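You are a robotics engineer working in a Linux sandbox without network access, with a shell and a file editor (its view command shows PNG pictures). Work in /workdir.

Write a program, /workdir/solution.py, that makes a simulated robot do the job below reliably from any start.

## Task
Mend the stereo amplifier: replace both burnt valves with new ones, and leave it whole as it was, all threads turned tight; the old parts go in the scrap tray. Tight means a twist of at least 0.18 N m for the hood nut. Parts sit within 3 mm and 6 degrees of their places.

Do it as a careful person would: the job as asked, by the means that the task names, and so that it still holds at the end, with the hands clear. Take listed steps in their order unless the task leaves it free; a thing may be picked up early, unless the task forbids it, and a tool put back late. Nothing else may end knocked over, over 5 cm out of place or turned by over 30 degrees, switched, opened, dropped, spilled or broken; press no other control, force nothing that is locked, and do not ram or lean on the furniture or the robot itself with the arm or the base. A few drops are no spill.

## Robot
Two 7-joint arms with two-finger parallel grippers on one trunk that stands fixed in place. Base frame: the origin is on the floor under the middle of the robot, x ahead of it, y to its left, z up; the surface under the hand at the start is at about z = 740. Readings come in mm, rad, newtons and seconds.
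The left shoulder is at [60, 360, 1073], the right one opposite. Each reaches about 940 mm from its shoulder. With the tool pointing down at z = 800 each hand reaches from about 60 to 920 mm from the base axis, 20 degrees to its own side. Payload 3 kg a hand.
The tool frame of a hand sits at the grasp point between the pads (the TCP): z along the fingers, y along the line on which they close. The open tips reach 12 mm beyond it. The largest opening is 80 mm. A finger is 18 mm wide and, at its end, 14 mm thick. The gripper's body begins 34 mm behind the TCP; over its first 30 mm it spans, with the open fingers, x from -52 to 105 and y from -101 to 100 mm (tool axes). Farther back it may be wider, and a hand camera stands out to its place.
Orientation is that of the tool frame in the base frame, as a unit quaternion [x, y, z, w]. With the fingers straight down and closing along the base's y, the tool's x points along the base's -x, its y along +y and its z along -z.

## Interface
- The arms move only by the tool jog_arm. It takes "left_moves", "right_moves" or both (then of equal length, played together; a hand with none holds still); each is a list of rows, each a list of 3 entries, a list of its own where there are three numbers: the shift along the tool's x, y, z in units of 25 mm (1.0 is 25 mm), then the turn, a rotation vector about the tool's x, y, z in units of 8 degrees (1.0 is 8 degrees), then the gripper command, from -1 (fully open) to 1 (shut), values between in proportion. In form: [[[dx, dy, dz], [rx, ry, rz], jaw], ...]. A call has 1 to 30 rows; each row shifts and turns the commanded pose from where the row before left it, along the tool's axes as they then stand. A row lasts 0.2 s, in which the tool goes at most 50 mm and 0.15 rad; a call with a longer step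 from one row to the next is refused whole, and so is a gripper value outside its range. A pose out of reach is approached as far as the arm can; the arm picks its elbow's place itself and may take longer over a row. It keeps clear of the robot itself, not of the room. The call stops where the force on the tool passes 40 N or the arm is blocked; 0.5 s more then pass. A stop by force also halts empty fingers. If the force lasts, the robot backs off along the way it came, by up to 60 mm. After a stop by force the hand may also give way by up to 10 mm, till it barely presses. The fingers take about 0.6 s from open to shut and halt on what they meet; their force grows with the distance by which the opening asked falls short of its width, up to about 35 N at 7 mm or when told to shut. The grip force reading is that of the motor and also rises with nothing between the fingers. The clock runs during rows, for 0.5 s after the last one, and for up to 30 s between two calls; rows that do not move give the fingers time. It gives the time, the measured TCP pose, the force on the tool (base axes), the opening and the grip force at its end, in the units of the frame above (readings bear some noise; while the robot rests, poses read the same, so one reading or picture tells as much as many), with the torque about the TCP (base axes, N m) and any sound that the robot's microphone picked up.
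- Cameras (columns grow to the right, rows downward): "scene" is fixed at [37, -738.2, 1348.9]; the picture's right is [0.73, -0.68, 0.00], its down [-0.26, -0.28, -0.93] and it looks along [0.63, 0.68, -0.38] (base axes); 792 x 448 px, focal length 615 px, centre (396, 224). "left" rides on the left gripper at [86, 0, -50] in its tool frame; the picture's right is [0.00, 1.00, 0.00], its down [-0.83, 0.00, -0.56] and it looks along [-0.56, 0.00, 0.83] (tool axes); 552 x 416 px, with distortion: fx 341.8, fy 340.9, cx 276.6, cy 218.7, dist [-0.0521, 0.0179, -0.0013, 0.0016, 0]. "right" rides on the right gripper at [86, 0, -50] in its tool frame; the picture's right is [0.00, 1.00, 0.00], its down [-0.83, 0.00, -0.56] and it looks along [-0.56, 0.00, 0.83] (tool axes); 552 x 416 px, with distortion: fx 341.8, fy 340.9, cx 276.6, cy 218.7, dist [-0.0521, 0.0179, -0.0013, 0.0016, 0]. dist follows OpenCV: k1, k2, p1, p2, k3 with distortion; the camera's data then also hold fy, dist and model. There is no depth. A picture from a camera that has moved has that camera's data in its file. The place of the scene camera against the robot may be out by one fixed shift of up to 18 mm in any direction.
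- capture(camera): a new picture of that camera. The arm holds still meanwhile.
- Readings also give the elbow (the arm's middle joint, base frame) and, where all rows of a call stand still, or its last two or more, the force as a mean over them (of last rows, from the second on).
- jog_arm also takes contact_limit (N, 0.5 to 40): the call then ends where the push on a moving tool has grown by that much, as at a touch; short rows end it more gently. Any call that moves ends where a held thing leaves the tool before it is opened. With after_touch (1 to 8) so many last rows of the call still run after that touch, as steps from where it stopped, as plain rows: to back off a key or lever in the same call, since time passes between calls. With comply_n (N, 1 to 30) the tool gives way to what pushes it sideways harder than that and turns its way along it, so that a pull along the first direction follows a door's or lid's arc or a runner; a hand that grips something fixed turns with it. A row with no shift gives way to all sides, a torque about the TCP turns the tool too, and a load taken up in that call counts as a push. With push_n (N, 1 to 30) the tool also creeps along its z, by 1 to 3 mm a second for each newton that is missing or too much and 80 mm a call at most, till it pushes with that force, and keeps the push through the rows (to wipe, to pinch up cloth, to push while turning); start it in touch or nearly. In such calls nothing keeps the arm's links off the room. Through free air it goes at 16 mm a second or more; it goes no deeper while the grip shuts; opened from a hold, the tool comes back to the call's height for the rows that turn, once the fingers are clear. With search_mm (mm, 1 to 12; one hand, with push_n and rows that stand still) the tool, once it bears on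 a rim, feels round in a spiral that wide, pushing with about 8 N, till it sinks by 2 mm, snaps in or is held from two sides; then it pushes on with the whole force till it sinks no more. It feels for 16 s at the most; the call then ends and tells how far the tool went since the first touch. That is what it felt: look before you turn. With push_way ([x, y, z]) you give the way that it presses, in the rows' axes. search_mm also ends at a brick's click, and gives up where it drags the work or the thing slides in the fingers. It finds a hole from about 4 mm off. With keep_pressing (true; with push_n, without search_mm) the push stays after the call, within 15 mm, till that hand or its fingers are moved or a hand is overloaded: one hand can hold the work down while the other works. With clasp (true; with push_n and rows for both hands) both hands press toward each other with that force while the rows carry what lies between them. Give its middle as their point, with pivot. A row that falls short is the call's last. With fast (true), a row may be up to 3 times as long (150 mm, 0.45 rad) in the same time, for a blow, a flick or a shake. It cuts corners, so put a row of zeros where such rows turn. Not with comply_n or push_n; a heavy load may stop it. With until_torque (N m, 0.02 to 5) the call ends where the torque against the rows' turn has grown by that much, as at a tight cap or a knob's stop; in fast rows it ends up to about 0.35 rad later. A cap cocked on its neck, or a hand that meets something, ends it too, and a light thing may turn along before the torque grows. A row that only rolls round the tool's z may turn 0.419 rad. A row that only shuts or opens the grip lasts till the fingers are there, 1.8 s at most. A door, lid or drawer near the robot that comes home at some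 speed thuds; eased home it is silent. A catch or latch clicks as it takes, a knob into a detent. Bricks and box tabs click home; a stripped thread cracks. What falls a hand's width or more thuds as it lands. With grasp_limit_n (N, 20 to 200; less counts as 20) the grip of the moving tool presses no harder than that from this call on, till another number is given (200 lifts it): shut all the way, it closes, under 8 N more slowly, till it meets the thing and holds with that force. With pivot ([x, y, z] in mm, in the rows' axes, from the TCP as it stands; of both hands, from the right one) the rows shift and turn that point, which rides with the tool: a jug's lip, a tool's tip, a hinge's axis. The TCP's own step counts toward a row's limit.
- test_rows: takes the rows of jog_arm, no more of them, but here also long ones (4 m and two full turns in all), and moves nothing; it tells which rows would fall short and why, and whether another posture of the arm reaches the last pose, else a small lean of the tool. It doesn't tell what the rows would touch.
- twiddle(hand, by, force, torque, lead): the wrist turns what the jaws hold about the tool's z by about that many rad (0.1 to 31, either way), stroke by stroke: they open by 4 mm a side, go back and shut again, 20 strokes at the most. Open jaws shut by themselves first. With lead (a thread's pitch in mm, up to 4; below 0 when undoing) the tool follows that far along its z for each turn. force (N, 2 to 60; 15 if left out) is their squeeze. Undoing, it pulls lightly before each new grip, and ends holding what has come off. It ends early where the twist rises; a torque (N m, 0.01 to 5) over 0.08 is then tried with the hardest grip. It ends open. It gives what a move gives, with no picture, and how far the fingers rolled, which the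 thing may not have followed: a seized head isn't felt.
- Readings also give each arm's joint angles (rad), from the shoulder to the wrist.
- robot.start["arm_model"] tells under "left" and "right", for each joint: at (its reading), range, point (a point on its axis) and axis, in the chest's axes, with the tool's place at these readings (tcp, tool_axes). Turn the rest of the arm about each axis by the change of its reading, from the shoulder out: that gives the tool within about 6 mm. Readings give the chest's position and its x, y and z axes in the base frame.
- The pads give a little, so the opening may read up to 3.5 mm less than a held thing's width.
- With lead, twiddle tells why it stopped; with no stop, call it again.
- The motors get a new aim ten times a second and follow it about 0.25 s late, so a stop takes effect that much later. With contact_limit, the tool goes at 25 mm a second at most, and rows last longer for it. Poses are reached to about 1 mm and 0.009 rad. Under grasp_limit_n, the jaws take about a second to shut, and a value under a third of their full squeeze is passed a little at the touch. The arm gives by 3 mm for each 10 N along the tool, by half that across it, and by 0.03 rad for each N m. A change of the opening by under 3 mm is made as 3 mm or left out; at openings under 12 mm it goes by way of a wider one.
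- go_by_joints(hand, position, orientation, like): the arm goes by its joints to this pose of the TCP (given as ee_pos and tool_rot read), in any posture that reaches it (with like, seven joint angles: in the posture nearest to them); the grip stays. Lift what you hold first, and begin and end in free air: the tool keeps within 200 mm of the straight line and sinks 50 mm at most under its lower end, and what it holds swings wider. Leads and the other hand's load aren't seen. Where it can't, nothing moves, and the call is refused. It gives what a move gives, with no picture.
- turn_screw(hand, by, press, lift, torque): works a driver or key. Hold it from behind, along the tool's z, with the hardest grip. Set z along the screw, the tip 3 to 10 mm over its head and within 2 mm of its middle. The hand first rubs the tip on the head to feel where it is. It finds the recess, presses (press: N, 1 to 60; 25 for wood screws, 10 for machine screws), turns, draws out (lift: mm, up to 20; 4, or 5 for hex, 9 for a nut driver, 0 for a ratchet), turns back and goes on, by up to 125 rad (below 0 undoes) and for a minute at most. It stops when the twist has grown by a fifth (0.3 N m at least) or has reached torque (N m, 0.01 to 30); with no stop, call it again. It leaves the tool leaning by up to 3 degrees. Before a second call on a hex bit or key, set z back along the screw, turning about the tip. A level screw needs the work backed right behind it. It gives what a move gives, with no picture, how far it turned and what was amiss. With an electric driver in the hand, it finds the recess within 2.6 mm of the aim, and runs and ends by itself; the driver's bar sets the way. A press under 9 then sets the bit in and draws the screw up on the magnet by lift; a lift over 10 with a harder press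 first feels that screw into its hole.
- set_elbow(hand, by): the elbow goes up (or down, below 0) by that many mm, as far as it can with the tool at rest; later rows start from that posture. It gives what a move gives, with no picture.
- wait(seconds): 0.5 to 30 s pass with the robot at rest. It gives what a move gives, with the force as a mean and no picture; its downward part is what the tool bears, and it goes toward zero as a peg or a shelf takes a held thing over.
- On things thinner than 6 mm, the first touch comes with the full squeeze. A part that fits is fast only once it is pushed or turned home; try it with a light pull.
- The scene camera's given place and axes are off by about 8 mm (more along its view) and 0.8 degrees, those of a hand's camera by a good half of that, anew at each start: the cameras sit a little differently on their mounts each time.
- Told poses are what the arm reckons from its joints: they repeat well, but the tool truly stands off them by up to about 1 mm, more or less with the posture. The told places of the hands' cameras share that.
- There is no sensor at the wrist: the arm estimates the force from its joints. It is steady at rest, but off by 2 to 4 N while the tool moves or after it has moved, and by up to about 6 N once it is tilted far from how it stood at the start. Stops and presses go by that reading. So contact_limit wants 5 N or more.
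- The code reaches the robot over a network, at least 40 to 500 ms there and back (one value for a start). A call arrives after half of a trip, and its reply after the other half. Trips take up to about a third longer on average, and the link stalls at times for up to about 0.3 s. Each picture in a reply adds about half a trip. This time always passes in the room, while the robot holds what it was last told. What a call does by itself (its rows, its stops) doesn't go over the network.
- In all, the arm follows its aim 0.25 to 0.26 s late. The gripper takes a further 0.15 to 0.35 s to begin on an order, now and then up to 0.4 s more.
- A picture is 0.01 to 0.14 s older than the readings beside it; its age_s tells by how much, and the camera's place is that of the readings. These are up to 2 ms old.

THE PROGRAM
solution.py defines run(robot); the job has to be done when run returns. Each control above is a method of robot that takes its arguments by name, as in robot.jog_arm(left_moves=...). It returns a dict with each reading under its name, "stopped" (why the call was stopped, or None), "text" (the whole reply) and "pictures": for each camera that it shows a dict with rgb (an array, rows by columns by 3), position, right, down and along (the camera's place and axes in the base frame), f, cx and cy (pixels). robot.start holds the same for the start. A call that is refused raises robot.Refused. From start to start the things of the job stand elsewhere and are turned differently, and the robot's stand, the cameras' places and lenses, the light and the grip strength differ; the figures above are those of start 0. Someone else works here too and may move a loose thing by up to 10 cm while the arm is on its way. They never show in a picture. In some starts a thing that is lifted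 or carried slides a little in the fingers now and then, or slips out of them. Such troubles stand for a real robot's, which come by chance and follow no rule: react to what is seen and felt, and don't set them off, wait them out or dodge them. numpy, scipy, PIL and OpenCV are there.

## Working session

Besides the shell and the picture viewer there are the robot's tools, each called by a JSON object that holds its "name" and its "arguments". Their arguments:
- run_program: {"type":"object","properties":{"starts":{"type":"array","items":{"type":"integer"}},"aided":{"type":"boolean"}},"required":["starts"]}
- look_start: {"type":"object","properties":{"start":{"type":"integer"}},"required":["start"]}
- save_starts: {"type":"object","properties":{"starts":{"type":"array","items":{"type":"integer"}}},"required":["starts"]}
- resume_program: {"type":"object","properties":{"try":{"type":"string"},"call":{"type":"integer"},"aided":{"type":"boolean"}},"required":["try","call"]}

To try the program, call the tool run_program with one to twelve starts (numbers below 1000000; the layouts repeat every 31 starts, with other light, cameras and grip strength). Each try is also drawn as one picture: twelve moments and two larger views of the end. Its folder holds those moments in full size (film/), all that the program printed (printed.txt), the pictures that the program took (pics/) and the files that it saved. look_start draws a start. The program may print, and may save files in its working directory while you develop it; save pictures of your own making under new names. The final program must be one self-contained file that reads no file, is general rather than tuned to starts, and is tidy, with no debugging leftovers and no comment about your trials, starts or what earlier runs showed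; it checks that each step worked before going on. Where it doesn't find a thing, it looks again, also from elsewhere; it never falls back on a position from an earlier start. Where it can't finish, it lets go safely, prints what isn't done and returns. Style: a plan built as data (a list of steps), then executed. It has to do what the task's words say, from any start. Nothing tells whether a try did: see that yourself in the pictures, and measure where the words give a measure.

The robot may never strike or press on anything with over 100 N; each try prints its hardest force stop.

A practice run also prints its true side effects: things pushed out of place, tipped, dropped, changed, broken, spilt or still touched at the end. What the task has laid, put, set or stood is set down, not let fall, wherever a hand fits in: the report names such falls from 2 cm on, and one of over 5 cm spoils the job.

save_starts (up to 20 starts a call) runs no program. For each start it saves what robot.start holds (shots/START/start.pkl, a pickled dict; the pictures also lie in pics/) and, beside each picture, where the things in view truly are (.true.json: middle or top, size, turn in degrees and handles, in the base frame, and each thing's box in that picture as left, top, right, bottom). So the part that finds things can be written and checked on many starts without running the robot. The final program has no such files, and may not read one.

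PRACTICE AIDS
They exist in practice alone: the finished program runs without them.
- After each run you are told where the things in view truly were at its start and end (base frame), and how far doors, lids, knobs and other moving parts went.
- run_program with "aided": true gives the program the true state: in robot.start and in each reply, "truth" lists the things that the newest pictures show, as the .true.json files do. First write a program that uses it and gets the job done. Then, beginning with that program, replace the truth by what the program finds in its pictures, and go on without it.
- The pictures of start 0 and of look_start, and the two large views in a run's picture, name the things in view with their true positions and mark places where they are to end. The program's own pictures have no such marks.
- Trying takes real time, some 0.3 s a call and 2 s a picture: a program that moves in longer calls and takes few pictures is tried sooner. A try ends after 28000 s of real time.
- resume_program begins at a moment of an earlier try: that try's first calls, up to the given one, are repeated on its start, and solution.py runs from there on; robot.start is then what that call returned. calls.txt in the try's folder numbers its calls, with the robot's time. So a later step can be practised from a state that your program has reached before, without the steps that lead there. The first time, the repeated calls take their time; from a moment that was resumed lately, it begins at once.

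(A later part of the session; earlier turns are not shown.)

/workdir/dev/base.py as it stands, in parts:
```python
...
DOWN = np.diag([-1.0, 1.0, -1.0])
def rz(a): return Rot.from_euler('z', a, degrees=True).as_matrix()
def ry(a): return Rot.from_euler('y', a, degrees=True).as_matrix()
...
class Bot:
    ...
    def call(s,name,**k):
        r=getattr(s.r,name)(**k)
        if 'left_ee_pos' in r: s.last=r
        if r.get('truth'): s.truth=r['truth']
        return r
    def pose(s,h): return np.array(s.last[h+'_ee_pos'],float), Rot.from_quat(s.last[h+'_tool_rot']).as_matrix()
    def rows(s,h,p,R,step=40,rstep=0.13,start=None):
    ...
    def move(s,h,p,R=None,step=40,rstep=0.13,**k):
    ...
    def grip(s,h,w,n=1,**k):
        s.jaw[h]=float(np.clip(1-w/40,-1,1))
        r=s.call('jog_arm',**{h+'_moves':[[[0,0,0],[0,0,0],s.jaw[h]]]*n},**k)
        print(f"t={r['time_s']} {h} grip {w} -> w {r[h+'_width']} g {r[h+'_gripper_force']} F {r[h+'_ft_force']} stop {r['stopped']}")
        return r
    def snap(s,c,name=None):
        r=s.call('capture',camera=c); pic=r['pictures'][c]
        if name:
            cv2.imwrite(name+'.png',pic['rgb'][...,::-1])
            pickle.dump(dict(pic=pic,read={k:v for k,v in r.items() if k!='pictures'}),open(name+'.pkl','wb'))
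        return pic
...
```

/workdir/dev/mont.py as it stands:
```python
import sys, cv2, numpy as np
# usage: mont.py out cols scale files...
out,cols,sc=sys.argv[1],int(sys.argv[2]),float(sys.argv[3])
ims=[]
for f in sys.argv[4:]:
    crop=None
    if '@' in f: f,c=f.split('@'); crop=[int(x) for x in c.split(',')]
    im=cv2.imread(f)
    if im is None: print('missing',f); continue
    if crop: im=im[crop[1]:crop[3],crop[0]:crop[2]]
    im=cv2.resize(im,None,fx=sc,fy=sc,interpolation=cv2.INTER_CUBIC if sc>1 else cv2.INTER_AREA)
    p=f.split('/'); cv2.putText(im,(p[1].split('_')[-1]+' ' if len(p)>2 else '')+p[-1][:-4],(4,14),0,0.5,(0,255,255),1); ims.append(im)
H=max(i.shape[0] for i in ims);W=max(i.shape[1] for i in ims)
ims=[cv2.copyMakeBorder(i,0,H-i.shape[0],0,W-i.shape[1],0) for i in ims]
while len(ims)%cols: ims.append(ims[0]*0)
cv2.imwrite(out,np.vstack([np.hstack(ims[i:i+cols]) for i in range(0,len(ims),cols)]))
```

{"name": "resume_program", "arguments": {"try": "005_start3", "call": 51, "aided": true}}

```text
start 3: the program ran to its end; ended at 335 s after 54 calls; force stops 1, the hardest at 46 N; side effects: va case is still touched; picture: runs/006_start3/film.png
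truly, at the start (base frame, mm): valve hood middle [604.0, 2.0, 862.0], turned -90.0 degrees; new valve middle [545.0, 222.0, 764.0], turned 95.0 degrees; new valve middle [642.0, 192.0, 764.0], turned 5.0 degrees; hood nut middle [604.0, 2.0, 881.0], turned -90.0 degrees; burnt valve middle [604.0, 44.0, 834.0], turned -90.0 degrees; burnt valve middle [604.0, -40.0, 834.0], turned -90.0 degrees; scrap top [629.0, -278.0, 752.0], turned -90.0 degrees; scrap tray middle [629.0, -278.0, 765.0], turned -90.0 degrees; valve holder middle [619.0, 262.0, 758.0], turned -90.0 degrees; stereo amplifier middle [632.0, 2.0, 817.0], turned -90.0 degrees; kit board middle [659.0, 2.0, 744.0], turned -90.0 degrees
truly, at the end (base frame, mm): valve hood middle [484.0, -290.0, 750.0], turned -90.0 degrees; new valve middle [548.0, 222.0, 764.0], turned 15.0 degrees; new valve middle [643.0, 184.0, 764.0], turned -80.0 degrees; hood nut middle [740.0, -350.0, 756.0], turned 95.0 degrees; burnt valve middle [616.0, -243.0, 768.0], turned -1.0 degrees; burnt valve middle [625.0, -313.0, 768.0], turned -35.0 degrees; scrap top [629.0, -278.0, 752.0], turned -90.0 degrees; stereo amplifier middle [632.0, 2.0, 817.0], turned -90.0 degrees; kit board middle [659.0, 2.0, 744.0], turned -90.0 degrees; scrap tray middle [629.0, -278.0, 765.0], turned -90.0 degrees; teal mailer right front ear middle [527.0, 52.0, 601.0], turned to -0.0 degrees (shut 90.0, open 0.0); valve holder middle [619.0, 262.0, 758.0], turned -90.0 degrees; kit board middle [669.0, -213.0, 604.0], turned -90.0 degrees; teal mailer front wall middle [526.0, 187.0, 601.0], turned to 0.0 degrees (shut 90.0, open 0.0)
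truly, parts that move: teal mailer right front ear turns from 90 (shut) to 0 (open) degrees: -0 at the start, -0 to -0 on the way, -0 at the end; teal mailer front wall turns from 90 (shut) to 0 (open) degrees: 0 at the start, 0 to 0 on the way, 0 at the end; teal mailer left front ear turns from 90 (shut) to 0 (open) degrees: -0 at the start, -0 to -0 on the way, -0 at the end
t valve', 'centre': [604.0, 43.0, 846.0], 'size': [32.0, 32.0, 88.0], 'yaw': -91.0, 'tilt': 0, 'foot_top_z': [802.0, 890.0]}] [{'name': 'stereo amplifier', 'centre': [632.0, 2.0, 817.0], 'size': [260.0, 183.0, 138.0], 'yaw': -90.0, 'tilt': 0, 'foot_top_z': [748.0, 886.0]}]
t=314.1 right move to [604.  44. 975.] err [ 0.2 -0.4 -0.4] rot [-0.57 -0.08 -0.32] F [0.5, 0.3, -0.7] T [0.03, 0.26, 0.14] w 27.4 g 44.0 stop None []
[{'name': 'burnt valve', 'centre': [604.0, 43.0, 950.0], 'size': [32.0, 32.0, 88.0], 'yaw': -91.0, 'tilt': 1, 'foot_top_z': [906.0, 994.0]}]
t=316.8 right move to [ 629. -278.  975.] err [ 0.6  0.8 -0.6] rot [-0.   -0.16 -0.16] F [0.5, 0.7, 0.6] T [0.02, 0.24, 0.09] w 27.4 g 43.6 stop None []
t=320.2 right move to [ 610. -243.  860.] err [-0.2  0.   0.9] rot [0.22 0.2  0.61] F [-2.3, 1.1, -0.1] T [-0.21, -0.13, -0.03] w 27.4 g 43.6 stop None []
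t=324.1 right move to [ 610. -243.  780.] err [ 0.2 -0.1 21.9] rot [-0.05 -0.16  0.1 ] F [-3.9, 1.3, 0.2] T [-0.1, -0.14, 0.02] w 27.4 g 44.4 stop stopped in row 14 (right hand): the force on the tool changed by as much as was asked; the commanded pose now lies on the row's line, as far along as the tool got []
[{'name': 'burnt valve', 'centre': [629.0, -243.0, 786.0], 'size': [32.0, 32.0, 88.0], 'yaw': 179.0, 'tilt': 50, 'foot_top_z': [745.0, 826.0]}]
t=326.4 right grip 46 -> w 46.4 g 0.1 F [-3.1, 2.1, 0.2] stop None
t=327.9 right move to [ 600. -278.  930.] err [ 0.  -0.5  0.1] rot [ 0.   -0.05  0.  ] F [-3.1, 1.8, 0.0] T [-0.22, -0.14, -0.07] w 46.4 g 0.0 stop None []
[{'name': 'burnt valve', 'centre': [616.0, -243.0, 768.0], 'size': [32.0, 32.0, 88.0], 'yaw': -1.0, 'tilt': 92, 'foot_top_z': [750.0, 785.0]}, {'name': 'burnt valve', 'centre': [625.0, -313.0, 768.0], 'size': [32.0, 32.0, 88.0], 'yaw': -35.0, 'tilt': 92, 'foot_top_z': [750.0, 786.0]}]
t=331.4 right move to [646.47   2.   914.46] err [-1.77  2.2  -0.46] rot [ 0.03 -0.17  0.11] F [0.9, 1.7, 1.0] T [0.0, 0.12, 0.31] w 46.4 g 0.1 stop None []
t=333.4 right move to [599.95 -40.   886.26] err [ 5.95  2.4  10.14] rot [ 1.6  -0.69 -0.69] F [12.1, 9.6, 18.2] T [0.83, -0.16, -0.41] w 47.5 g 4.4 stop None []
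t=334.8 right move to [572.45 -40.   853.71] err [29.65  2.6  42.39] rot [ 2.9  34.43 -0.31] F [-2.5, 0.9, 1.2] T [-0.05, -0.18, 0.18] w 46.4 g 0.0 stop stopped in row 3 (right hand): the force on the tool passed its limit at 46 N (the readings are from after the stop); the commanded pose is now the measured one []
real 146.08901977539062
```

```bash
cd /workdir; D=$(ls -d runs/* | tail -1); cut -c1-330 $D/printed.txt | sed "s/'size': \[[^]]*\], //g" ;  python3 dev/mont.py v/a.png 3 1 $D/d00.png $D/d02.png $D/d04.png $D/d05.png $D/d15.png $D/e0.png $D/e1.png $D/e2.png $D/d04s.png@240,30,792,446
```

```text
t=261.1 right move to [604. -40. 930.] err [ 0.3 -0.5  0.9] rot [ 0.08 -0.08  0.4 ] F [-1.1, -1.4, 0.9] T [0.27, 0.04, 0.14] w 61.9 g 0.1 stop None []
t=262.3 right grip 46 -> w 45.7 g 0.1 F [-0.7, -1.1, 1.2] stop None
t=265.8 right move to [604. -40. 858.] err [-0.2  0.7  0.3] rot [ 0.32  0.16 -0.16] F [-1.2, 0.8, 0.9] T [0.06, 0.04, 0.18] w 45.7 g 0.1 stop None []
t=267.9 right grip 0 -> w 27.7 g 43.9 F [-1.7, 0.9, 0.9] stop None
t=269.0 right move to [604. -40. 860.] err [-0.4  0.6 -1.8] rot [ 0.16 -0.   -0.16] F [-2.0, 1.5, -4.9] T [0.16, 0.13, 0.19] w 27.7 g 44.1 stop None []
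t=270.6 right move to [604.  -40.  862.5] err [-0.4  0.9 -2.7] rot [-0.08  0.24 -0.16] F [-1.0, 3.3, -10.3] T [0.27, 0.08, 0.06] w 27.7 g 44.0 stop None []
t=272.5 right move to [604. -40. 865.] err [ 0.4 -0.5  5.8] rot [ 0.08 -0.08 -0.08] F [-4.1, 1.4, 3.3] T [0.22, 0.21, 0.09] w 27.7 g 44.1 stop None []
t=273.9 right move to [604.  -40.  867.5] err [0.  0.4 1.6] rot [-0.08 -0.08  0.4 ] F [-5.5, 0.6, 6.3] T [0.21, 0.47, 0.03] w 27.7 g 44.1 stop None []
t=274.8 right move to [604. -40. 870.] err [ 0.   0.3 -0.8] rot [ 0.16 -0.    0.  ] F [-5.4, 2.9, 3.0] T [0.22, 0.36, 0.01] w 27.7 g 44.2 stop None []
t=276.2 right move to [604.  -40.  872.5] err [ 1.2 -2.1 -0.8] rot [-0.32 -0.32 -0.08] F [-0.9, -0.5, 3.4] T [0.06, 0.15, 0.0] w 27.7 g 43.9 stop None []
[{'name': 'burnt valve', 'centre': [604.0, 44.0, 834.0], 'yaw': -90.0, 'tilt': 0, 'foot_top_z': [790.0, 878.0]}, {'name': 'burnt valve', 'centre': [605.0, -42.0, 848.0], 'yaw': -90.0, 'tilt': 1, 'foot_top_z': [804.0, 892.0]}] [{'name': 'stereo amplifier', 'centre': [632.0, 
t=278.3 right move to [604. -40. 930.] err [-0.9 -0.5 -2. ] rot [-0.08  0.24 -0.08] F [0.3, 1.4, -0.7] T [-0.11, 0.19, 0.16] w 27.7 g 43.9 stop None []
[{'name': 'burnt valve', 'centre': [604.0, 44.0, 834.0], 'yaw': -90.0, 'tilt': 0, 'foot_top_z': [790.0, 878.0]}, {'name': 'burnt valve', 'centre': [603.0, -41.0, 904.0], 'yaw': -90.0, 'tilt': 0, 'foot_top_z': [860.0, 948.0]}]
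t=280.5 right move to [ 629. -278.  975.] err [-0.2  1.   0.8] rot [-0.16 -0.32  0.08] F [0.3, 1.0, -0.9] T [-0.02, 0.15, 0.09] w 27.7 g 44.3 stop None []
t=285.7 right move to [ 610. -313.  860.] err [ 0.3  0.4 -0.3] rot [ 0.2   0.46 -0.16] F [-2.3, 1.4, 0.9] T [-0.17, -0.08, 0.02] w 27.7 g 43.9 stop None []
t=289.6 right move to [ 610. -313.  780.] err [-0.3  1.1 20.2] rot [-0.2   0.56  0.16] F [-2.2, 0.3, 2.9] T [-0.06, 0.15, 0.06] w 27.7 g 44.2 stop stopped in row 14 (right hand): the force on the tool changed by as much as was asked; the commanded pose now lies on the row's line, as far along as the tool got []
[{'name': 'burnt valve', 'centre': [604.0, 44.0, 834.0], 'yaw': -90.0, 'tilt': 0, 'foot_top_z': [790.0, 878.0]}, {'name': 'burnt valve', 'centre': [628.0, -312.0, 785.0], 'yaw': -180.0, 'tilt': 50, 'foot_top_z': [744.0, 826.0]}]
t=291.9 right grip 46 -> w 45.7 g 0.1 F [-3.0, 0.7, 3.1] stop None
t=293.3 right move to [ 600. -278.  930.] err [-0.9  0.2 -1. ] rot [-0.46 -0.41 -0.09] F [-2.7, 1.6, -0.3] T [-0.08, -0.22, 0.02] w 45.7 g 0.0 stop None []
[{'name': 'burnt valve', 'centre': [604.0, 44.0, 834.0], 'yaw': -90.0, 'tilt': 0, 'foot_top_z': [790.0, 878.0]}, {'name': 'burnt valve', 'centre': [625.0, -312.0, 768.0], 'yaw': -35.0, 'tilt': 92, 'foot_top_z': [750.0, 786.0]}]
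t=297.0 right move to [604.  44. 930.] err [-0.6 -0.1  0.9] rot [ 0.24  0.08 -0.16] F [-0.1, -0.6, -0.6] T [0.01, 0.08, 0.22] w 45.7 g 0.1 stop None []
t=297.8 right grip 46 -> w 45.7 g 0.0 F [-1.4, -0.2, 0.1] stop None
t=301.4 right move to [604.  44. 858.] err [-0.1  0.8  0.6] rot [-0.08  0.08 -0.08] F [-0.9, -0.1, 1.0] T [0.15, 0.04, 0.27] w 45.7 g 0.1 stop None []
t=303.2 right grip 0 -> w 27.4 g 43.6 F [-4.1, 1.5, 0.6] stop None
t=304.3 right move to [604.  44. 860.] err [-0.1  0.5 -1.3] rot [ 0.    0.16 -0.16] F [-2.9, 4.0, -1.8] T [0.32, 0.21, 0.14] w 27.4 g 44.0 stop None []
t=305.7 right move to [604.   44.  862.5] err [ 0.   0.3 -3.7] rot [ 0.32  0.32 -0.16] F [-1.9, 4.8, -8.8] T [0.4, 0.16, 0.15] w 27.4 g 43.6 stop None []
t=307.8 right move to [604.  44. 865.] err [0.1 0.1 5.3] rot [ 0.08 -0.08 -0.16] F [-5.0, 0.4, 0.8] T [0.24, 0.1, 0.02] w 27.4 g 44.0 stop None []
t=309.0 right move to [604.   44.  867.5] err [-0.1  0.4  2.3] rot [-0.   -0.16  0.32] F [-4.9, 0.5, 6.0] T [0.18, 0.29, 0.17] w 27.4 g 43.9 stop None []
t=309.9 right move to [604.  44. 870.] err [-0.1  0.1 -0.2] rot [ 0.16 -0.16  0.16] F [-3.7, 3.2, 4.2] T [0.44, 0.48, 0.16] w 27.4 g 44.5 stop None []
t=311.1 right move to [604.   44.  872.5] err [ 0.3  0.  -2.2] rot [-0.16  0.    0.16] F [-3.6, 2.7, -0.1] T [0.41, 0.18, 0.08] w 27.4 g 43.4 stop None []
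[{'name': 'burnt valve', 'centre': [604.0, 43.0, 846.0], 'yaw': -91.0, 'tilt': 0, 'foot_top_z': [802.0, 890.0]}] [{'name': 'stereo amplifier', 'centre': [632.0, 2.0, 817.0], 'yaw': -90.0, 'tilt': 0, 'foot_top_z': [748.0, 886.0]}]
t=314.1 right move to [604.  44. 975.] err [ 0.2 -0.4 -0.4] rot [-0.57 -0.08 -0.32] F [0.5, 0.3, -0.7] T [0.03, 0.26, 0.14] w 27.4 g 44.0 stop None []
[{'name': 'burnt valve', 'centre': [604.0, 43.0, 950.0], 'yaw': -91.0, 'tilt': 1, 'foot_top_z': [906.0, 994.0]}]
t=316.8 right move to [ 629. -278.  975.] err [ 0.6  0.8 -0.6] rot [-0.   -0.16 -0.16] F [0.5, 0.7, 0.6] T [0.02, 0.24, 0.09] w 27.4 g 43.6 stop None []
t=320.2 right move to [ 610. -243.  860.] err [-0.2  0.   0.9] rot [0.22 0.2  0.61] F [-2.3, 1.1, -0.1] T [-0.21, -0.13, -0.03] w 27.4 g 43.6 stop None []
t=324.1 right move to [ 610. -243.  780.] err [ 0.2 -0.1 21.9] rot [-0.05 -0.16  0.1 ] F [-3.9, 1.3, 0.2] T [-0.1, -0.14, 0.02] w 27.4 g 44.4 stop stopped in row 14 (right hand): the force on the tool changed by as much as was asked; the commanded pose now lies on the row's line, as far along as the tool got []
[{'name': 'burnt valve', 'centre': [629.0, -243.0, 786.0], 'yaw': 179.0, 'tilt': 50, 'foot_top_z': [745.0, 826.0]}]
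t=326.4 right grip 46 -> w 46.4 g 0.1 F [-3.1, 2.1, 0.2] stop None
t=327.9 right move to [ 600. -278.  930.] err [ 0.  -0.5  0.1] rot [ 0.   -0.05  0.  ] F [-3.1, 1.8, 0.0] T [-0.22, -0.14, -0.07] w 46.4 g 0.0 stop None []
[{'name': 'burnt valve', 'centre': [616.0, -243.0, 768.0], 'yaw': -1.0, 'tilt': 92, 'foot_top_z': [750.0, 785.0]}, {'name': 'burnt valve', 'centre': [625.0, -313.0, 768.0], 'yaw': -35.0, 'tilt': 92, 'foot_top_z': [750.0, 786.0]}]
t=331.4 right move to [646.47   2.   914.46] err [-1.77  2.2  -0.46] rot [ 0.03 -0.17  0.11] F [0.9, 1.7, 1.0] T [0.0, 0.12, 0.31] w 46.4 g 0.1 stop None []
t=333.4 right move to [599.95 -40.   886.26] err [ 5.95  2.4  10.14] rot [ 1.6  -0.69 -0.69] F [12.1, 9.6, 18.2] T [0.83, -0.16, -0.41] w 47.5 g 4.4 stop None []
t=334.8 right move to [572.45 -40.   853.71] err [29.65  2.6  42.39] rot [ 2.9  34.43 -0.31] F [-2.5, 0.9, 1.2] T [-0.05, -0.18, 0.18] w 46.4 g 0.0 stop stopped in row 3 (right hand): the force on the tool passed its limit at 46 N (the readings are from after the stop); the commanded pose is now the measured one []
real 146.08901977539062
```

View /workdir/v/a.png

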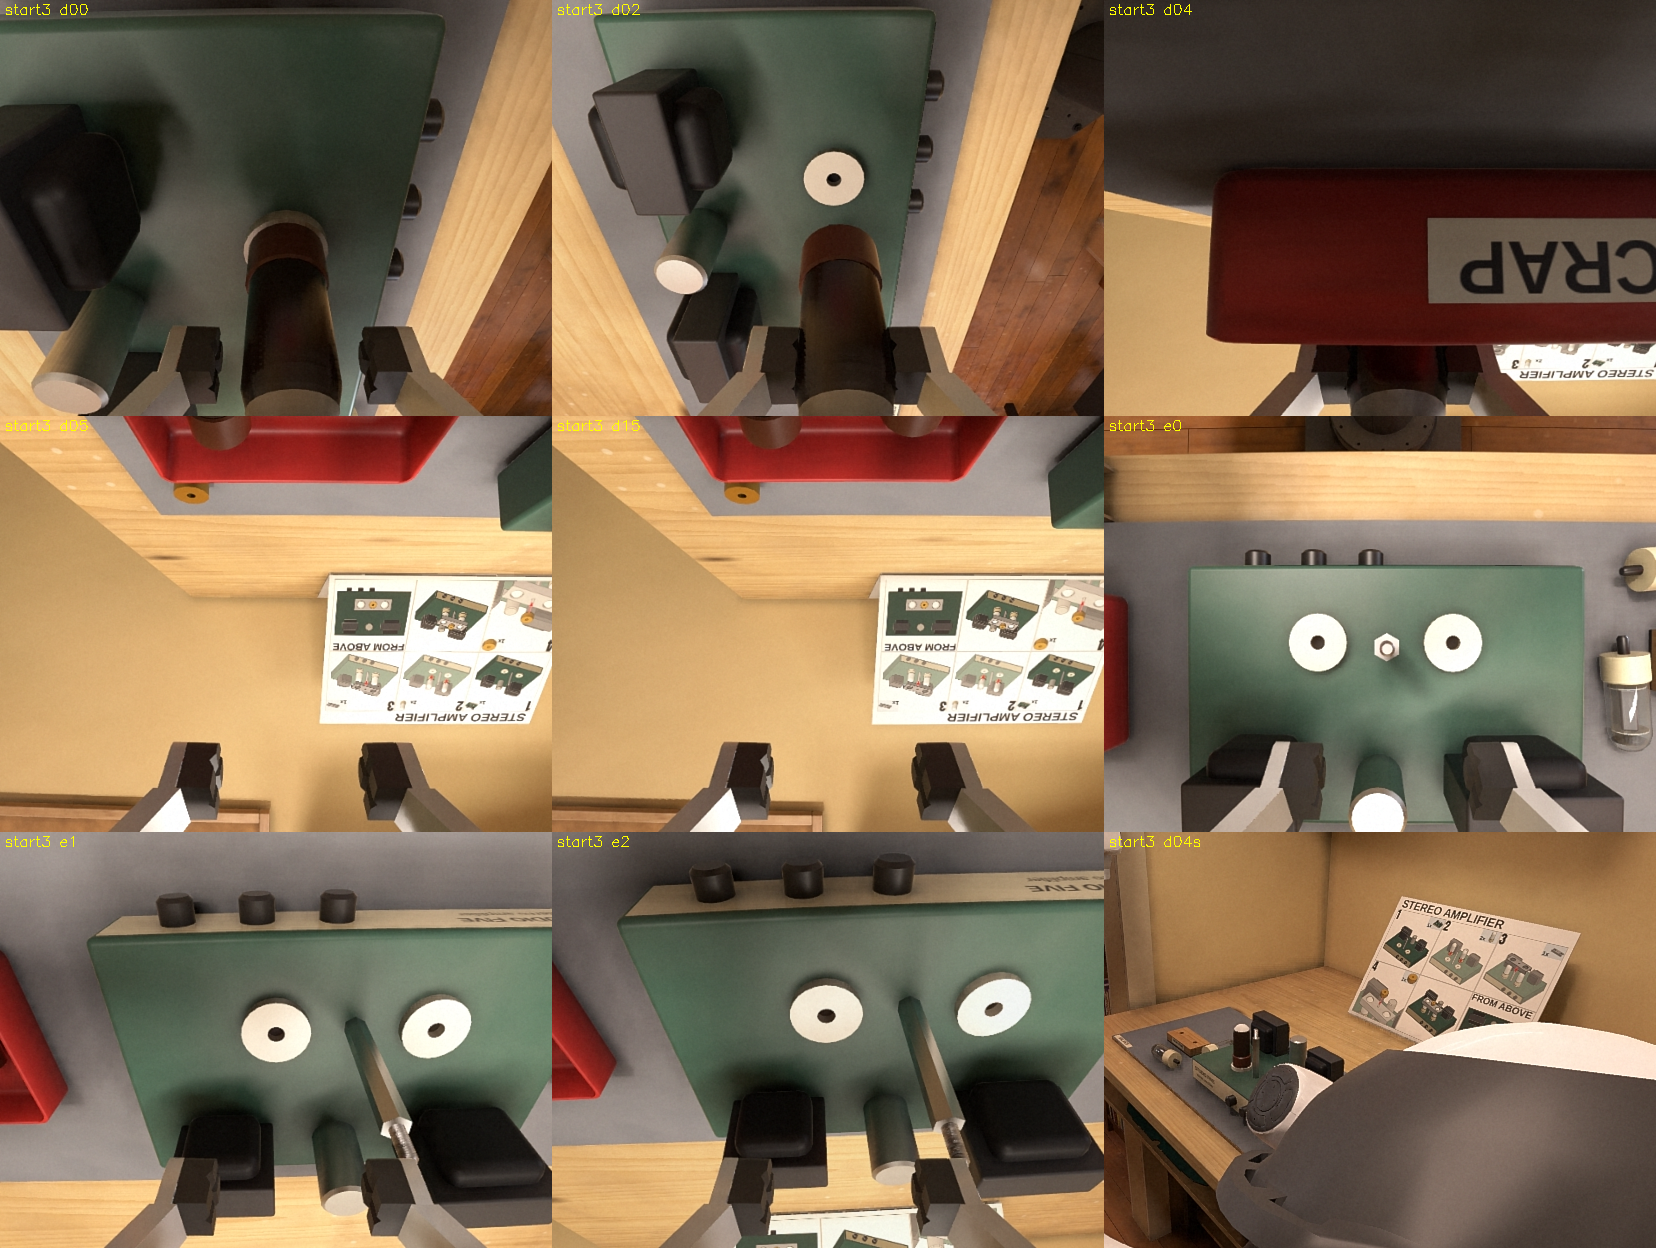

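```bash
cd /workdir; cat > dev/e5.py <<'EOF'
def run(robot):
    b=Bot(robot); h='left'
    c=robot.start['pictures']['scene']
    C,r,d,a=[np.array(c[k]) for k in ('position','right','down','along')]
    print(C,r,d,a)
    P=C+420*a+90*d
    print(P)
    def fr(x=None,y=None):
        if x is None: x=np.cross(y,d)
        else: y=np.cross(d,x)
        return np.array([x,y,d]).T
    k=0
    for R in (fr(x=r),fr(y=r),fr(y=-r)):
        p0,R0=b.pose(h)
        t=robot.test_rows(left_moves=b.rows(h,P,R)); print({k_:v for k_,v in t.items() if not k_.startswith(('left','right','chest','truth','pic'))})
        r_=b.call('go_by_joints',hand=h,position=list(P),orientation=list(Rot.from_matrix(R).as_quat()))
        print(r_['time_s'],r_['stopped'],r_['left_joint angles'],b.pose(h)[0]-P, [k_ for k_ in r_ if not k_.startswith(('right','chest'))])
        b.snap('scene',f'g{k}')
        if k==1:
            b.snap(h,'f80')
            b.grip(h,30); b.snap('scene',f'g{k}c'); b.snap(h,'f30'); b.grip(h,0); b.snap(h,'f0');b.grip(h,80)
        k+=1
    for k,R in enumerate((DOWN@ry(34),rz(90)@DOWN@ry(0),rz(-90)@DOWN@ry(15))):
        b.call('go_by_joints',hand=h,position=[650,100,1150],orientation=list(Rot.from_matrix(R).as_quat()))
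        b.snap(h,f'w{k}');b.snap('scene',f'ws{k}')
    h='right'
    for k,R in enumerate((DOWN@ry(25),rz(90)@DOWN@ry(15))):
        b.move(h,[620,-400,1150],R)
        b.snap(h,f'x{k}')
EOF
cat dev/base.py dev/e5.py > solution.py
```

```text
(no output)
```

{"name": "run_program", "arguments": {"starts": [1], "aided": true}}

```text
start 1: the program crashed; ended at 22 s after 17 calls; force stops 0; side effects: none; picture: runs/007_start1/film.png
truly, at the start (base frame, mm): valve hood middle [654.0, -98.0, 862.0], turned -90.0 degrees; new valve middle [738.0, 219.0, 764.0], turned 84.0 degrees; new valve middle [666.0, 72.0, 777.0], turned 6.0 degrees; hood nut middle [654.0, -98.0, 881.0], turned -90.0 degrees; burnt valve middle [654.0, -56.0, 834.0], turned -90.0 degrees; burnt valve middle [654.0, -140.0, 834.0], turned -90.0 degrees; scrap top [679.0, -378.0, 752.0], turned -90.0 degrees; scrap tray middle [679.0, -378.0, 765.0], turned -90.0 degrees; stereo amplifier middle [682.0, -98.0, 817.0], turned -90.0 degrees; valve holder middle [669.0, 162.0, 758.0], turned -90.0 degrees; kit board middle [709.0, -98.0, 744.0], turned -90.0 degrees
truly, at the end (base frame, mm): valve hood middle [654.0, -98.0, 862.0], turned -90.0 degrees; new valve middle [738.0, 219.0, 764.0], turned 84.0 degrees; new valve middle [666.0, 72.0, 777.0], turned 6.0 degrees; hood nut middle [654.0, -98.0, 881.0], turned -90.0 degrees; burnt valve middle [654.0, -56.0, 834.0], turned -90.0 degrees; burnt valve middle [654.0, -140.0, 834.0], turned -90.0 degrees; scrap top [679.0, -378.0, 752.0], turned -90.0 degrees; valve holder middle [669.0, 162.0, 758.0], turned -90.0 degrees; scrap tray middle [679.0, -378.0, 765.0], turned -90.0 degrees; stereo amplifier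 middle [682.0, -98.0, 817.0], turned -90.0 degrees; teal mailer front wall middle [576.0, 87.0, 601.0], turned to 0.0 degrees (shut 90.0, open 0.0); kit board middle [709.0, -98.0, 744.0], turned -90.0 degrees
truly, parts that move: teal mailer front wall turns from 90 (shut) to 0 (open) degrees: 0 at the start, 0 to 0 on the way, 0 at the end
[ 296.8  595.4 1150. ] [-0.85 -0.52  0.  ] [-0.15  0.25 -0.96] [ 0.5  -0.82 -0.29]
[493.9  274.83 942.93]
{'stopped': None, 'text': 'every row is in reach', 'every row is in reach': ''}
2.4 None [0.197, -0.01, 0.061, 2.412, -0.239, 0.969, 0.967] [-0.6   0.07  0.47] ['stopped', 'text', 'time_s', 'left_ee_pos', 'left_tool_rot', 'left_ft_force', 'left_wrist_torque', 'left_width', 'left_gripper_force', 'left_joint angles', 'left_elbow', 'truth', 'pictures']
{'stopped': None, 'text': 'every row is in reach', 'every row is in reach': ''}
7.2 None [-1.304, -0.536, 1.552, 2.402, 0.38, 1.004, 2.065] [-0.4   0.27 -0.53] ['stopped', 'text', 'time_s', 'left_ee_pos', 'left_tool_rot', 'left_ft_force', 'left_wrist_torque', 'left_width', 'left_gripper_force', 'left_joint angles', 'left_elbow', 'truth', 'pictures']
t=10.1 left grip 30 -> w 30.4 g 0.1 F [1.9, -0.2, 0.7] stop None
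t=12.8 left grip 0 -> w 0.0 g 26.3 F [2.0, -0.2, 0.6] stop None
t=15.2 left grip 80 -> w 79.6 g 0.2 F [1.9, -0.2, 0.6] stop None
{'stopped': None, 'text': 'every row is in reach', 'every row is in reach': ''}
20.3 None [0.136, -0.009, 0.124, 2.41, -0.243, 0.969, -0.6] [ 0.3   0.07 -0.03] ['stopped', 'text', 'time_s', 'left_ee_pos', 'left_tool_rot', 'left_ft_force', 'left_wrist_torque', 'left_width', 'left_gripper_force', 'left_joint angles', 'left_elbow', 'truth', 'pictures']
Traceback (most recent call last):
  File "solution.py", line 82, in run
    b.call('go_by_joints',hand=h,position=[650,100,1150],orientation=list(Rot.from_matrix(R).as_quat()))
    ~~~~~~^^^^^^^^^^^^^^^^^^^^^^^^^^^^^^^^^^^^^^^^^^^^^^^^^^^^^^^^^^^^^^^^^^^^^^^^^^^^^^^^^^^^^^^^^^^^^^
  File "solution.py", line 17, in call
    r=getattr(s.r,name)(**k)
Refused: it found no way there; nothing moved
```

```bash
cd /workdir; D=$(ls -d runs/* | tail -1); echo $D; python3 dev/mont.py v/a.png 2 1 $D/g0.png $D/g1.png $D/g1c.png $D/g2.png; cut -c1-400 $D/printed.txt | head
```

```text
runs/007_start1
[ 296.8  595.4 1150. ] [-0.85 -0.52  0.  ] [-0.15  0.25 -0.96] [ 0.5  -0.82 -0.29]
[493.9  274.83 942.93]
{'stopped': None, 'text': 'every row is in reach', 'every row is in reach': ''}
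2.4 None [0.197, -0.01, 0.061, 2.412, -0.239, 0.969, 0.967] [-0.6   0.07  0.47] ['stopped', 'text', 'time_s', 'left_ee_pos', 'left_tool_rot', 'left_ft_force', 'left_wrist_torque', 'left_width', 'left_gripper_force', 'left_joint angles', 'left_elbow', 'truth', 'pictures']
{'stopped': None, 'text': 'every row is in reach', 'every row is in reach': ''}
7.2 None [-1.304, -0.536, 1.552, 2.402, 0.38, 1.004, 2.065] [-0.4   0.27 -0.53] ['stopped', 'text', 'time_s', 'left_ee_pos', 'left_tool_rot', 'left_ft_force', 'left_wrist_torque', 'left_width', 'left_gripper_force', 'left_joint angles', 'left_elbow', 'truth', 'pictures']
t=10.1 left grip 30 -> w 30.4 g 0.1 F [1.9, -0.2, 0.7] stop None
t=12.8 left grip 0 -> w 0.0 g 26.3 F [2.0, -0.2, 0.6] stop None
t=15.2 left grip 80 -> w 79.6 g 0.2 F [1.9, -0.2, 0.6] stop None
{'stopped': None, 'text': 'every row is in reach', 'every row is in reach': ''}
```

View /workdir/v/a.png

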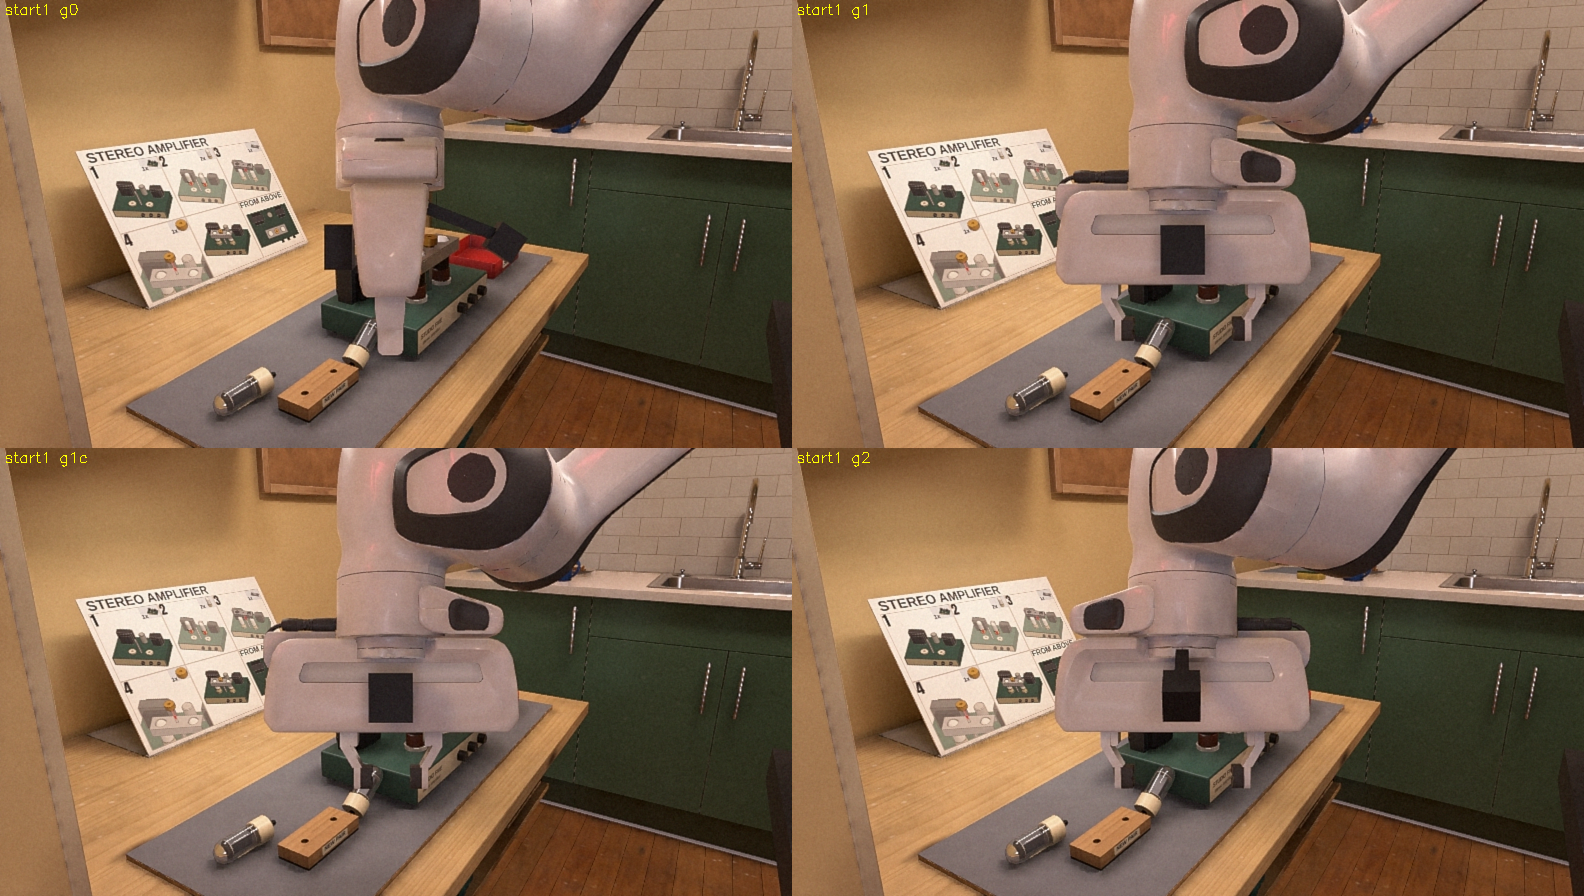

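```bash
cd /workdir; cat > dev/tl.py <<'EOF'
import pickle, numpy as np, cv2, json, glob
from scipy.spatial.transform import Rotation as Rot
np.set_printoptions(precision=2, suppress=True, linewidth=170)
def load(f):
    d=pickle.load(open(f,'rb')); return d['pic'],d['read']
def proj(pic,P):
    P=np.atleast_2d(P).astype(float); M=np.array([pic['right'],pic['down'],pic['along']],float)
    q=(P-pic['position'])@M.T; x,y=q[:,0]/q[:,2],q[:,1]/q[:,2]
    if 'dist' in pic:
        k1,k2,p1,p2,k3=pic['dist']; r2=x*x+y*y; g=1+k1*r2+k2*r2*r2
        x,y=x*g+2*p1*x*y+p2*(r2+2*x*x),y*g+p1*(r2+2*y*y)+2*p2*x*y
    return np.c_[pic['f']*x+pic['cx'],pic.get('fy',pic['f'])*y+pic['cy']]
EOF
python3 - <<'EOF'
import sys; sys.path.insert(0,'/workdir/dev')
from tl import *
ims=[]
for n,ax in (('g0',0),('g1c',1)):
    pic,r=load(f'/workdir/runs/007_start1/{n}.pkl'); print(pic['f'])
    p=np.array(r['left_ee_pos']);R=Rot.from_quat(r['left_tool_rot']).as_matrix()
    S=3.2
    us=np.arange(-120,120,1/S); zs=np.arange(-270,25,1/S)
    U,Z=np.meshgrid(us,zs); P=p+U.reshape(-1,1)*R[:,ax]+Z.reshape(-1,1)*R[:,2]
    q=proj(pic,P).reshape(U.shape+(2,)).astype(np.float32)
    im=cv2.remap(pic['rgb'][...,::-1].copy(),q[...,0],q[...,1],cv2.INTER_CUBIC)
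    im=np.clip(255*(im/255.)**0.7,0,255).astype(np.uint8); o=im.copy()
    for u in range(-120,121,20):
        cv2.line(o,(int((u+120)*S),0),(int((u+120)*S),2000),(0,255,0),1); cv2.putText(im,str(u),(int((u+120)*S),12),0,0.45,(0,0,0),1)
    for z in range(-260,21,20):
        cv2.line(o,(0,int((z+270)*S)),(2000,int((z+270)*S)),(0,255,0),1); cv2.putText(im,str(z),(0,int((z+270)*S)),0,0.45,(0,0,0),1)
    ims.append(cv2.addWeighted(im,0.7,o,0.3,0))
cv2.imwrite('/workdir/v/a.png',np.hstack(ims))
EOF
D=runs/007_start1; python3 dev/mont.py v/b.png 3 2.5 $D/f80.png@60,290,240,416 $D/f30.png@180,290,400,416 $D/f0.png@180,290,400,416
```

```text
527.1Traceback (most recent call last):
  File "<stdin>", line 6, in <module>
KeyError: 'left_ee_pos'
```

View /workdir/v/a.png

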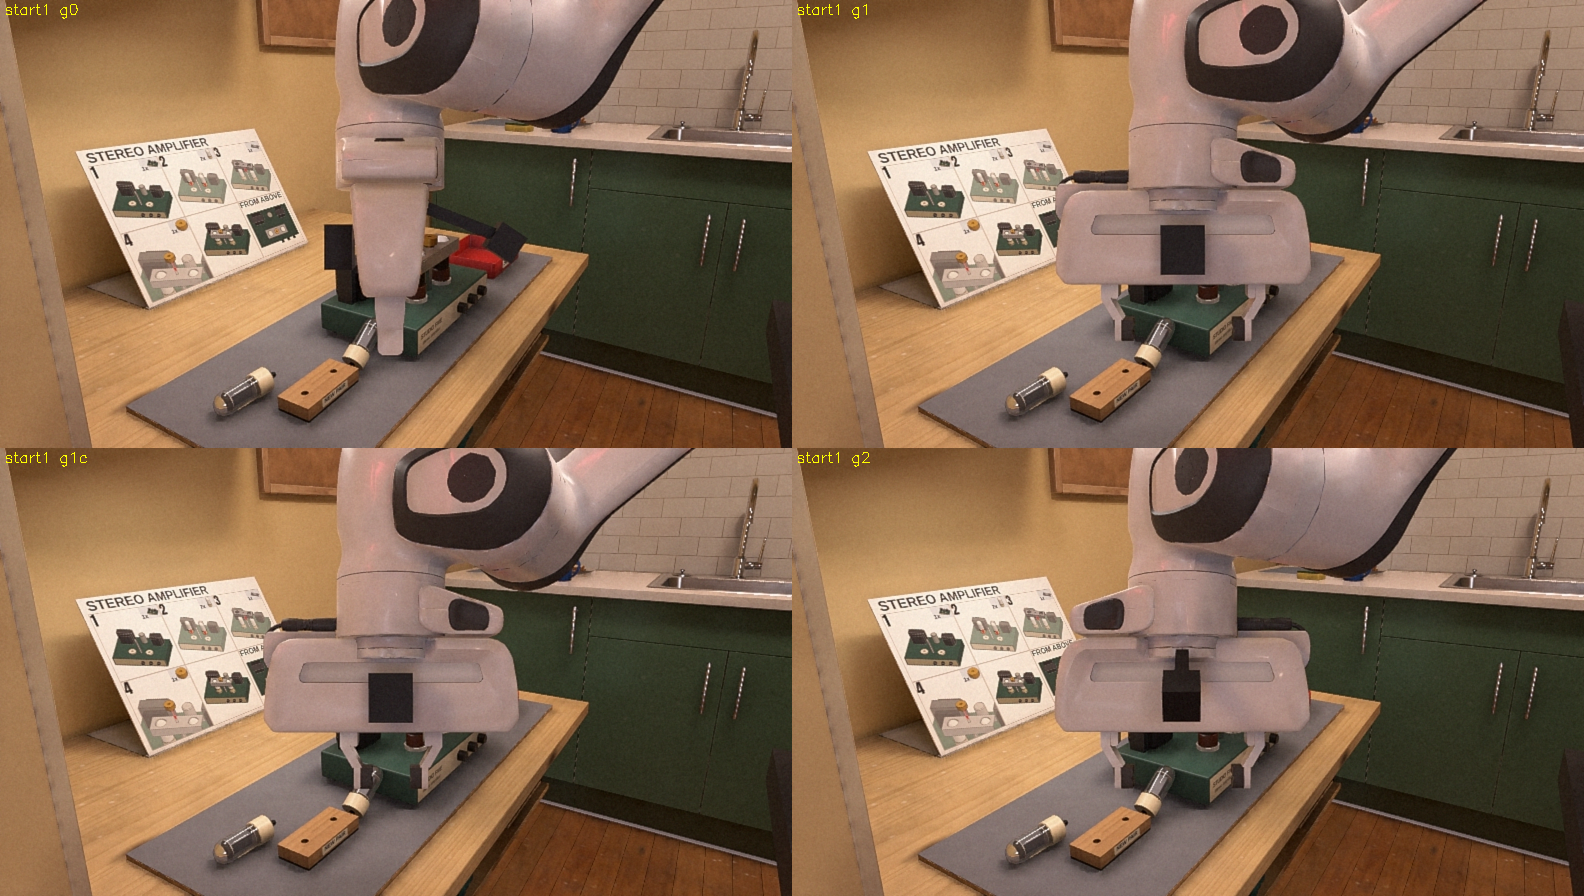

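View /workdir/v/b.png

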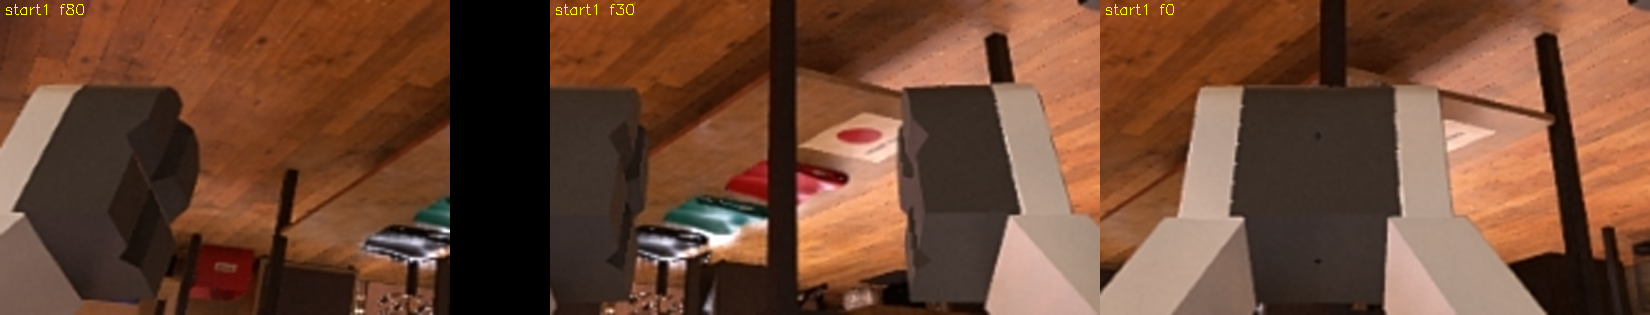

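```bash
cd /workdir; python3 - <<'EOF'
import sys; sys.path.insert(0,'/workdir/dev')
from tl import *
ims=[]
for n,ax in (('g0',0),('g1c',1)):
    pic,r=load(f'/workdir/runs/007_start1/{n}.pkl'); print(pic['f'],r.keys())
    C,rr,d,a=[np.array(pic[k]) for k in ('position','right','down','along')]
    p=C+420*a+90*d
    S=3.0
    us=np.arange(-120,120,1/S); zs=np.arange(-230,25,1/S)
    U,Z=np.meshgrid(us,zs); P=p+(U.reshape(-1,1)-4.3)*rr+(Z.reshape(-1,1)-9)*d
    q=proj(pic,P).reshape(U.shape+(2,)).astype(np.float32)
    im=cv2.remap(pic['rgb'][...,::-1].copy(),q[...,0],q[...,1],cv2.INTER_CUBIC)
    im=np.clip(255*(im/255.)**0.7,0,255).astype(np.uint8); o=im.copy()
    for u in range(-120,121,20):
        cv2.line(o,(int((u+120)*S),0),(int((u+120)*S),2000),(0,255,0),1); cv2.putText(im,str(u),(int((u+120)*S),12),0,0.45,(0,0,0),1)
    for z in range(-220,21,20):
        cv2.line(o,(0,int((z+230)*S)),(2000,int((z+230)*S)),(0,255,0),1); cv2.putText(im,str(z),(0,int((z+230)*S)),0,0.45,(0,0,0),1)
    ims.append(cv2.addWeighted(im,0.7,o,0.3,0))
cv2.imwrite('/workdir/v/a.png',np.hstack(ims))
EOF
```

```text
527.1 dict_keys(['stopped', 'text', 'taken', 'truth'])
527.1 dict_keys(['stopped', 'text', 'taken', 'truth'])
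```

View /workdir/v/a.png

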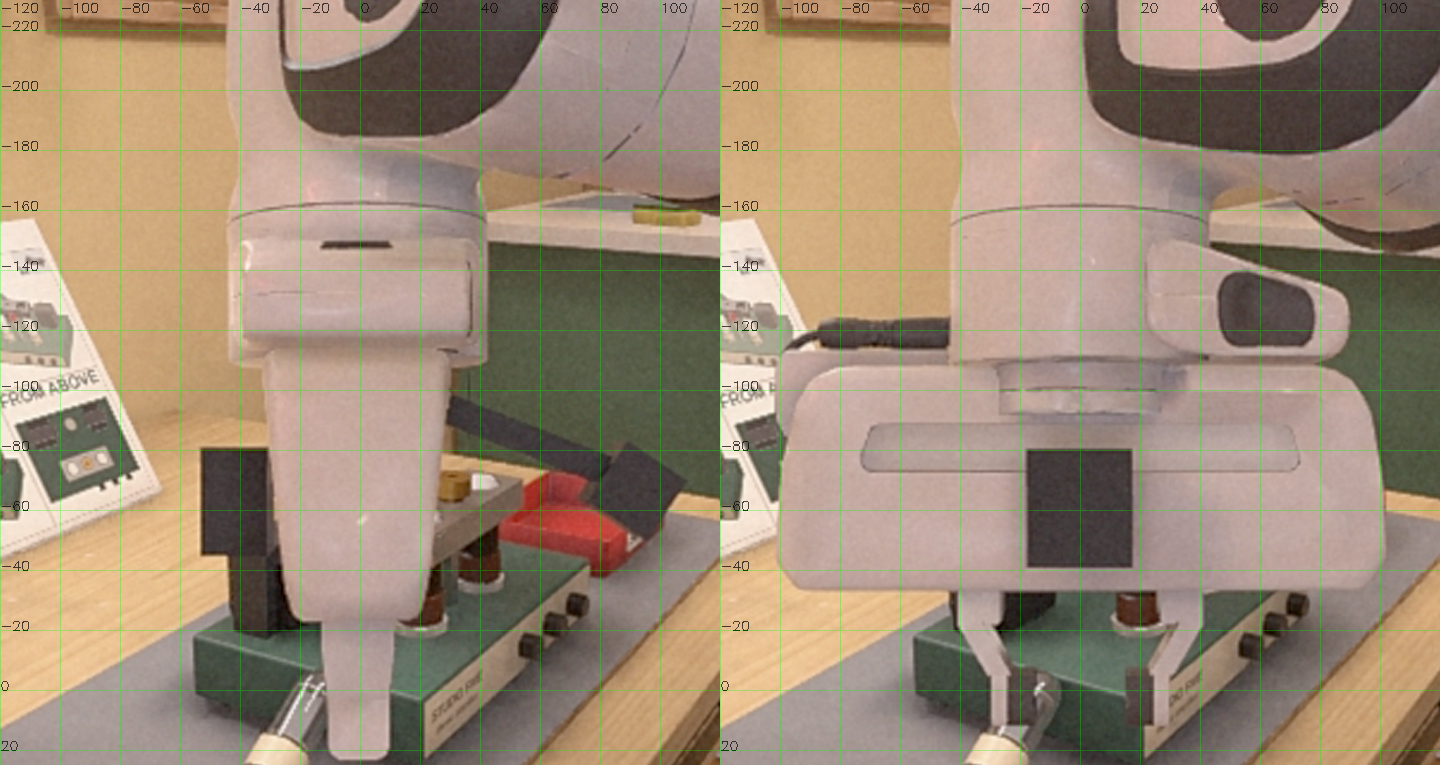

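```bash
cd /workdir; cat >> dev/tl.py <<'EOF'
def truth(s):
    T={}
    for c in ('scene','left','right'):
        for t in json.load(open(f'/workdir/shots/{s}/pics/000_{c}.true.json'))['things']:
            T[(t['name'],tuple(t.get('centre',t.get('top'))))]=t
    return list(T.values())
def bench(s):
    t=[t for t in truth(s) if t['name']=='hood nut'][0]
    a=np.radians(t['yaw']+90); return np.array(t['centre'][:2]+[0.]),Rot.from_euler('z',a).as_matrix()
def rect(pic,o,R,z,u0,u1,v0,v1,S):
    U,Vv=np.meshgrid(np.arange(u0,u1,1/S),np.arange(v0,v1,1/S),indexing='ij')
    P=np.c_[U.ravel(),Vv.ravel(),np.full(U.size,z)]@R.T+o
    q=proj(pic,P).reshape(U.shape+(2,)).astype(np.float32)
    return cv2.remap(pic['rgb'][...,::-1].copy(),q[...,0],q[...,1],cv2.INTER_CUBIC)
def grid(im,u0,u1,v0,v1,S,st):
    o=im.copy()
    for u in range(int(np.ceil(u0/st))*st,u1,st):
        cv2.line(o,(0,int((u-u0)*S)),(5000,int((u-u0)*S)),(255,255,0),1); cv2.putText(im,str(u),(0,int((u-u0)*S)),0,0.45,(0,255,255),1)
    for v in range(int(np.ceil(v0/st))*st,v1,st):
        cv2.line(o,(int((v-v0)*S),0),(int((v-v0)*S),5000),(255,255,0),1); cv2.putText(im,str(v),(int((v-v0)*S),12),0,0.45,(0,255,255),1)
    return cv2.addWeighted(im,0.7,o,0.3,0)
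EOF
python3 - <<'EOF'
import sys; sys.path.insert(0,'/workdir/dev')
from tl import *
box=(-250,650,-650,650); S=1.1
acc=[]
for s in range(31):
    d=pickle.load(open(f'/workdir/shots/{s}/start.pkl','rb')); o,R=bench(s)
    for c in ('left','right'):
        pic=d['pictures'][c]; pic['rgb']=np.maximum(pic['rgb'],1); pic['rgb'][310:,:200]=0; pic['rgb'][310:,380:]=0
        im=rect(pic,o,R,740,*box,S)[::1]; acc.append(im)
A=np.array(acc); m=(A.min(3)>0)
out=np.zeros(A.shape[1:],np.uint8)
for i in range(0,A.shape[1],50):
    B=A[:,i:i+50].astype(np.float32); B[~m[:,i:i+50]]=np.nan
    out[i:i+50]=np.nan_to_num(np.nanmedian(B,0))
cv2.imwrite('/workdir/v/a.png',grid(out,*box,S,50))
EOF
```

```text
<stdin>:14: RuntimeWarning: All-NaN slice encountered
```

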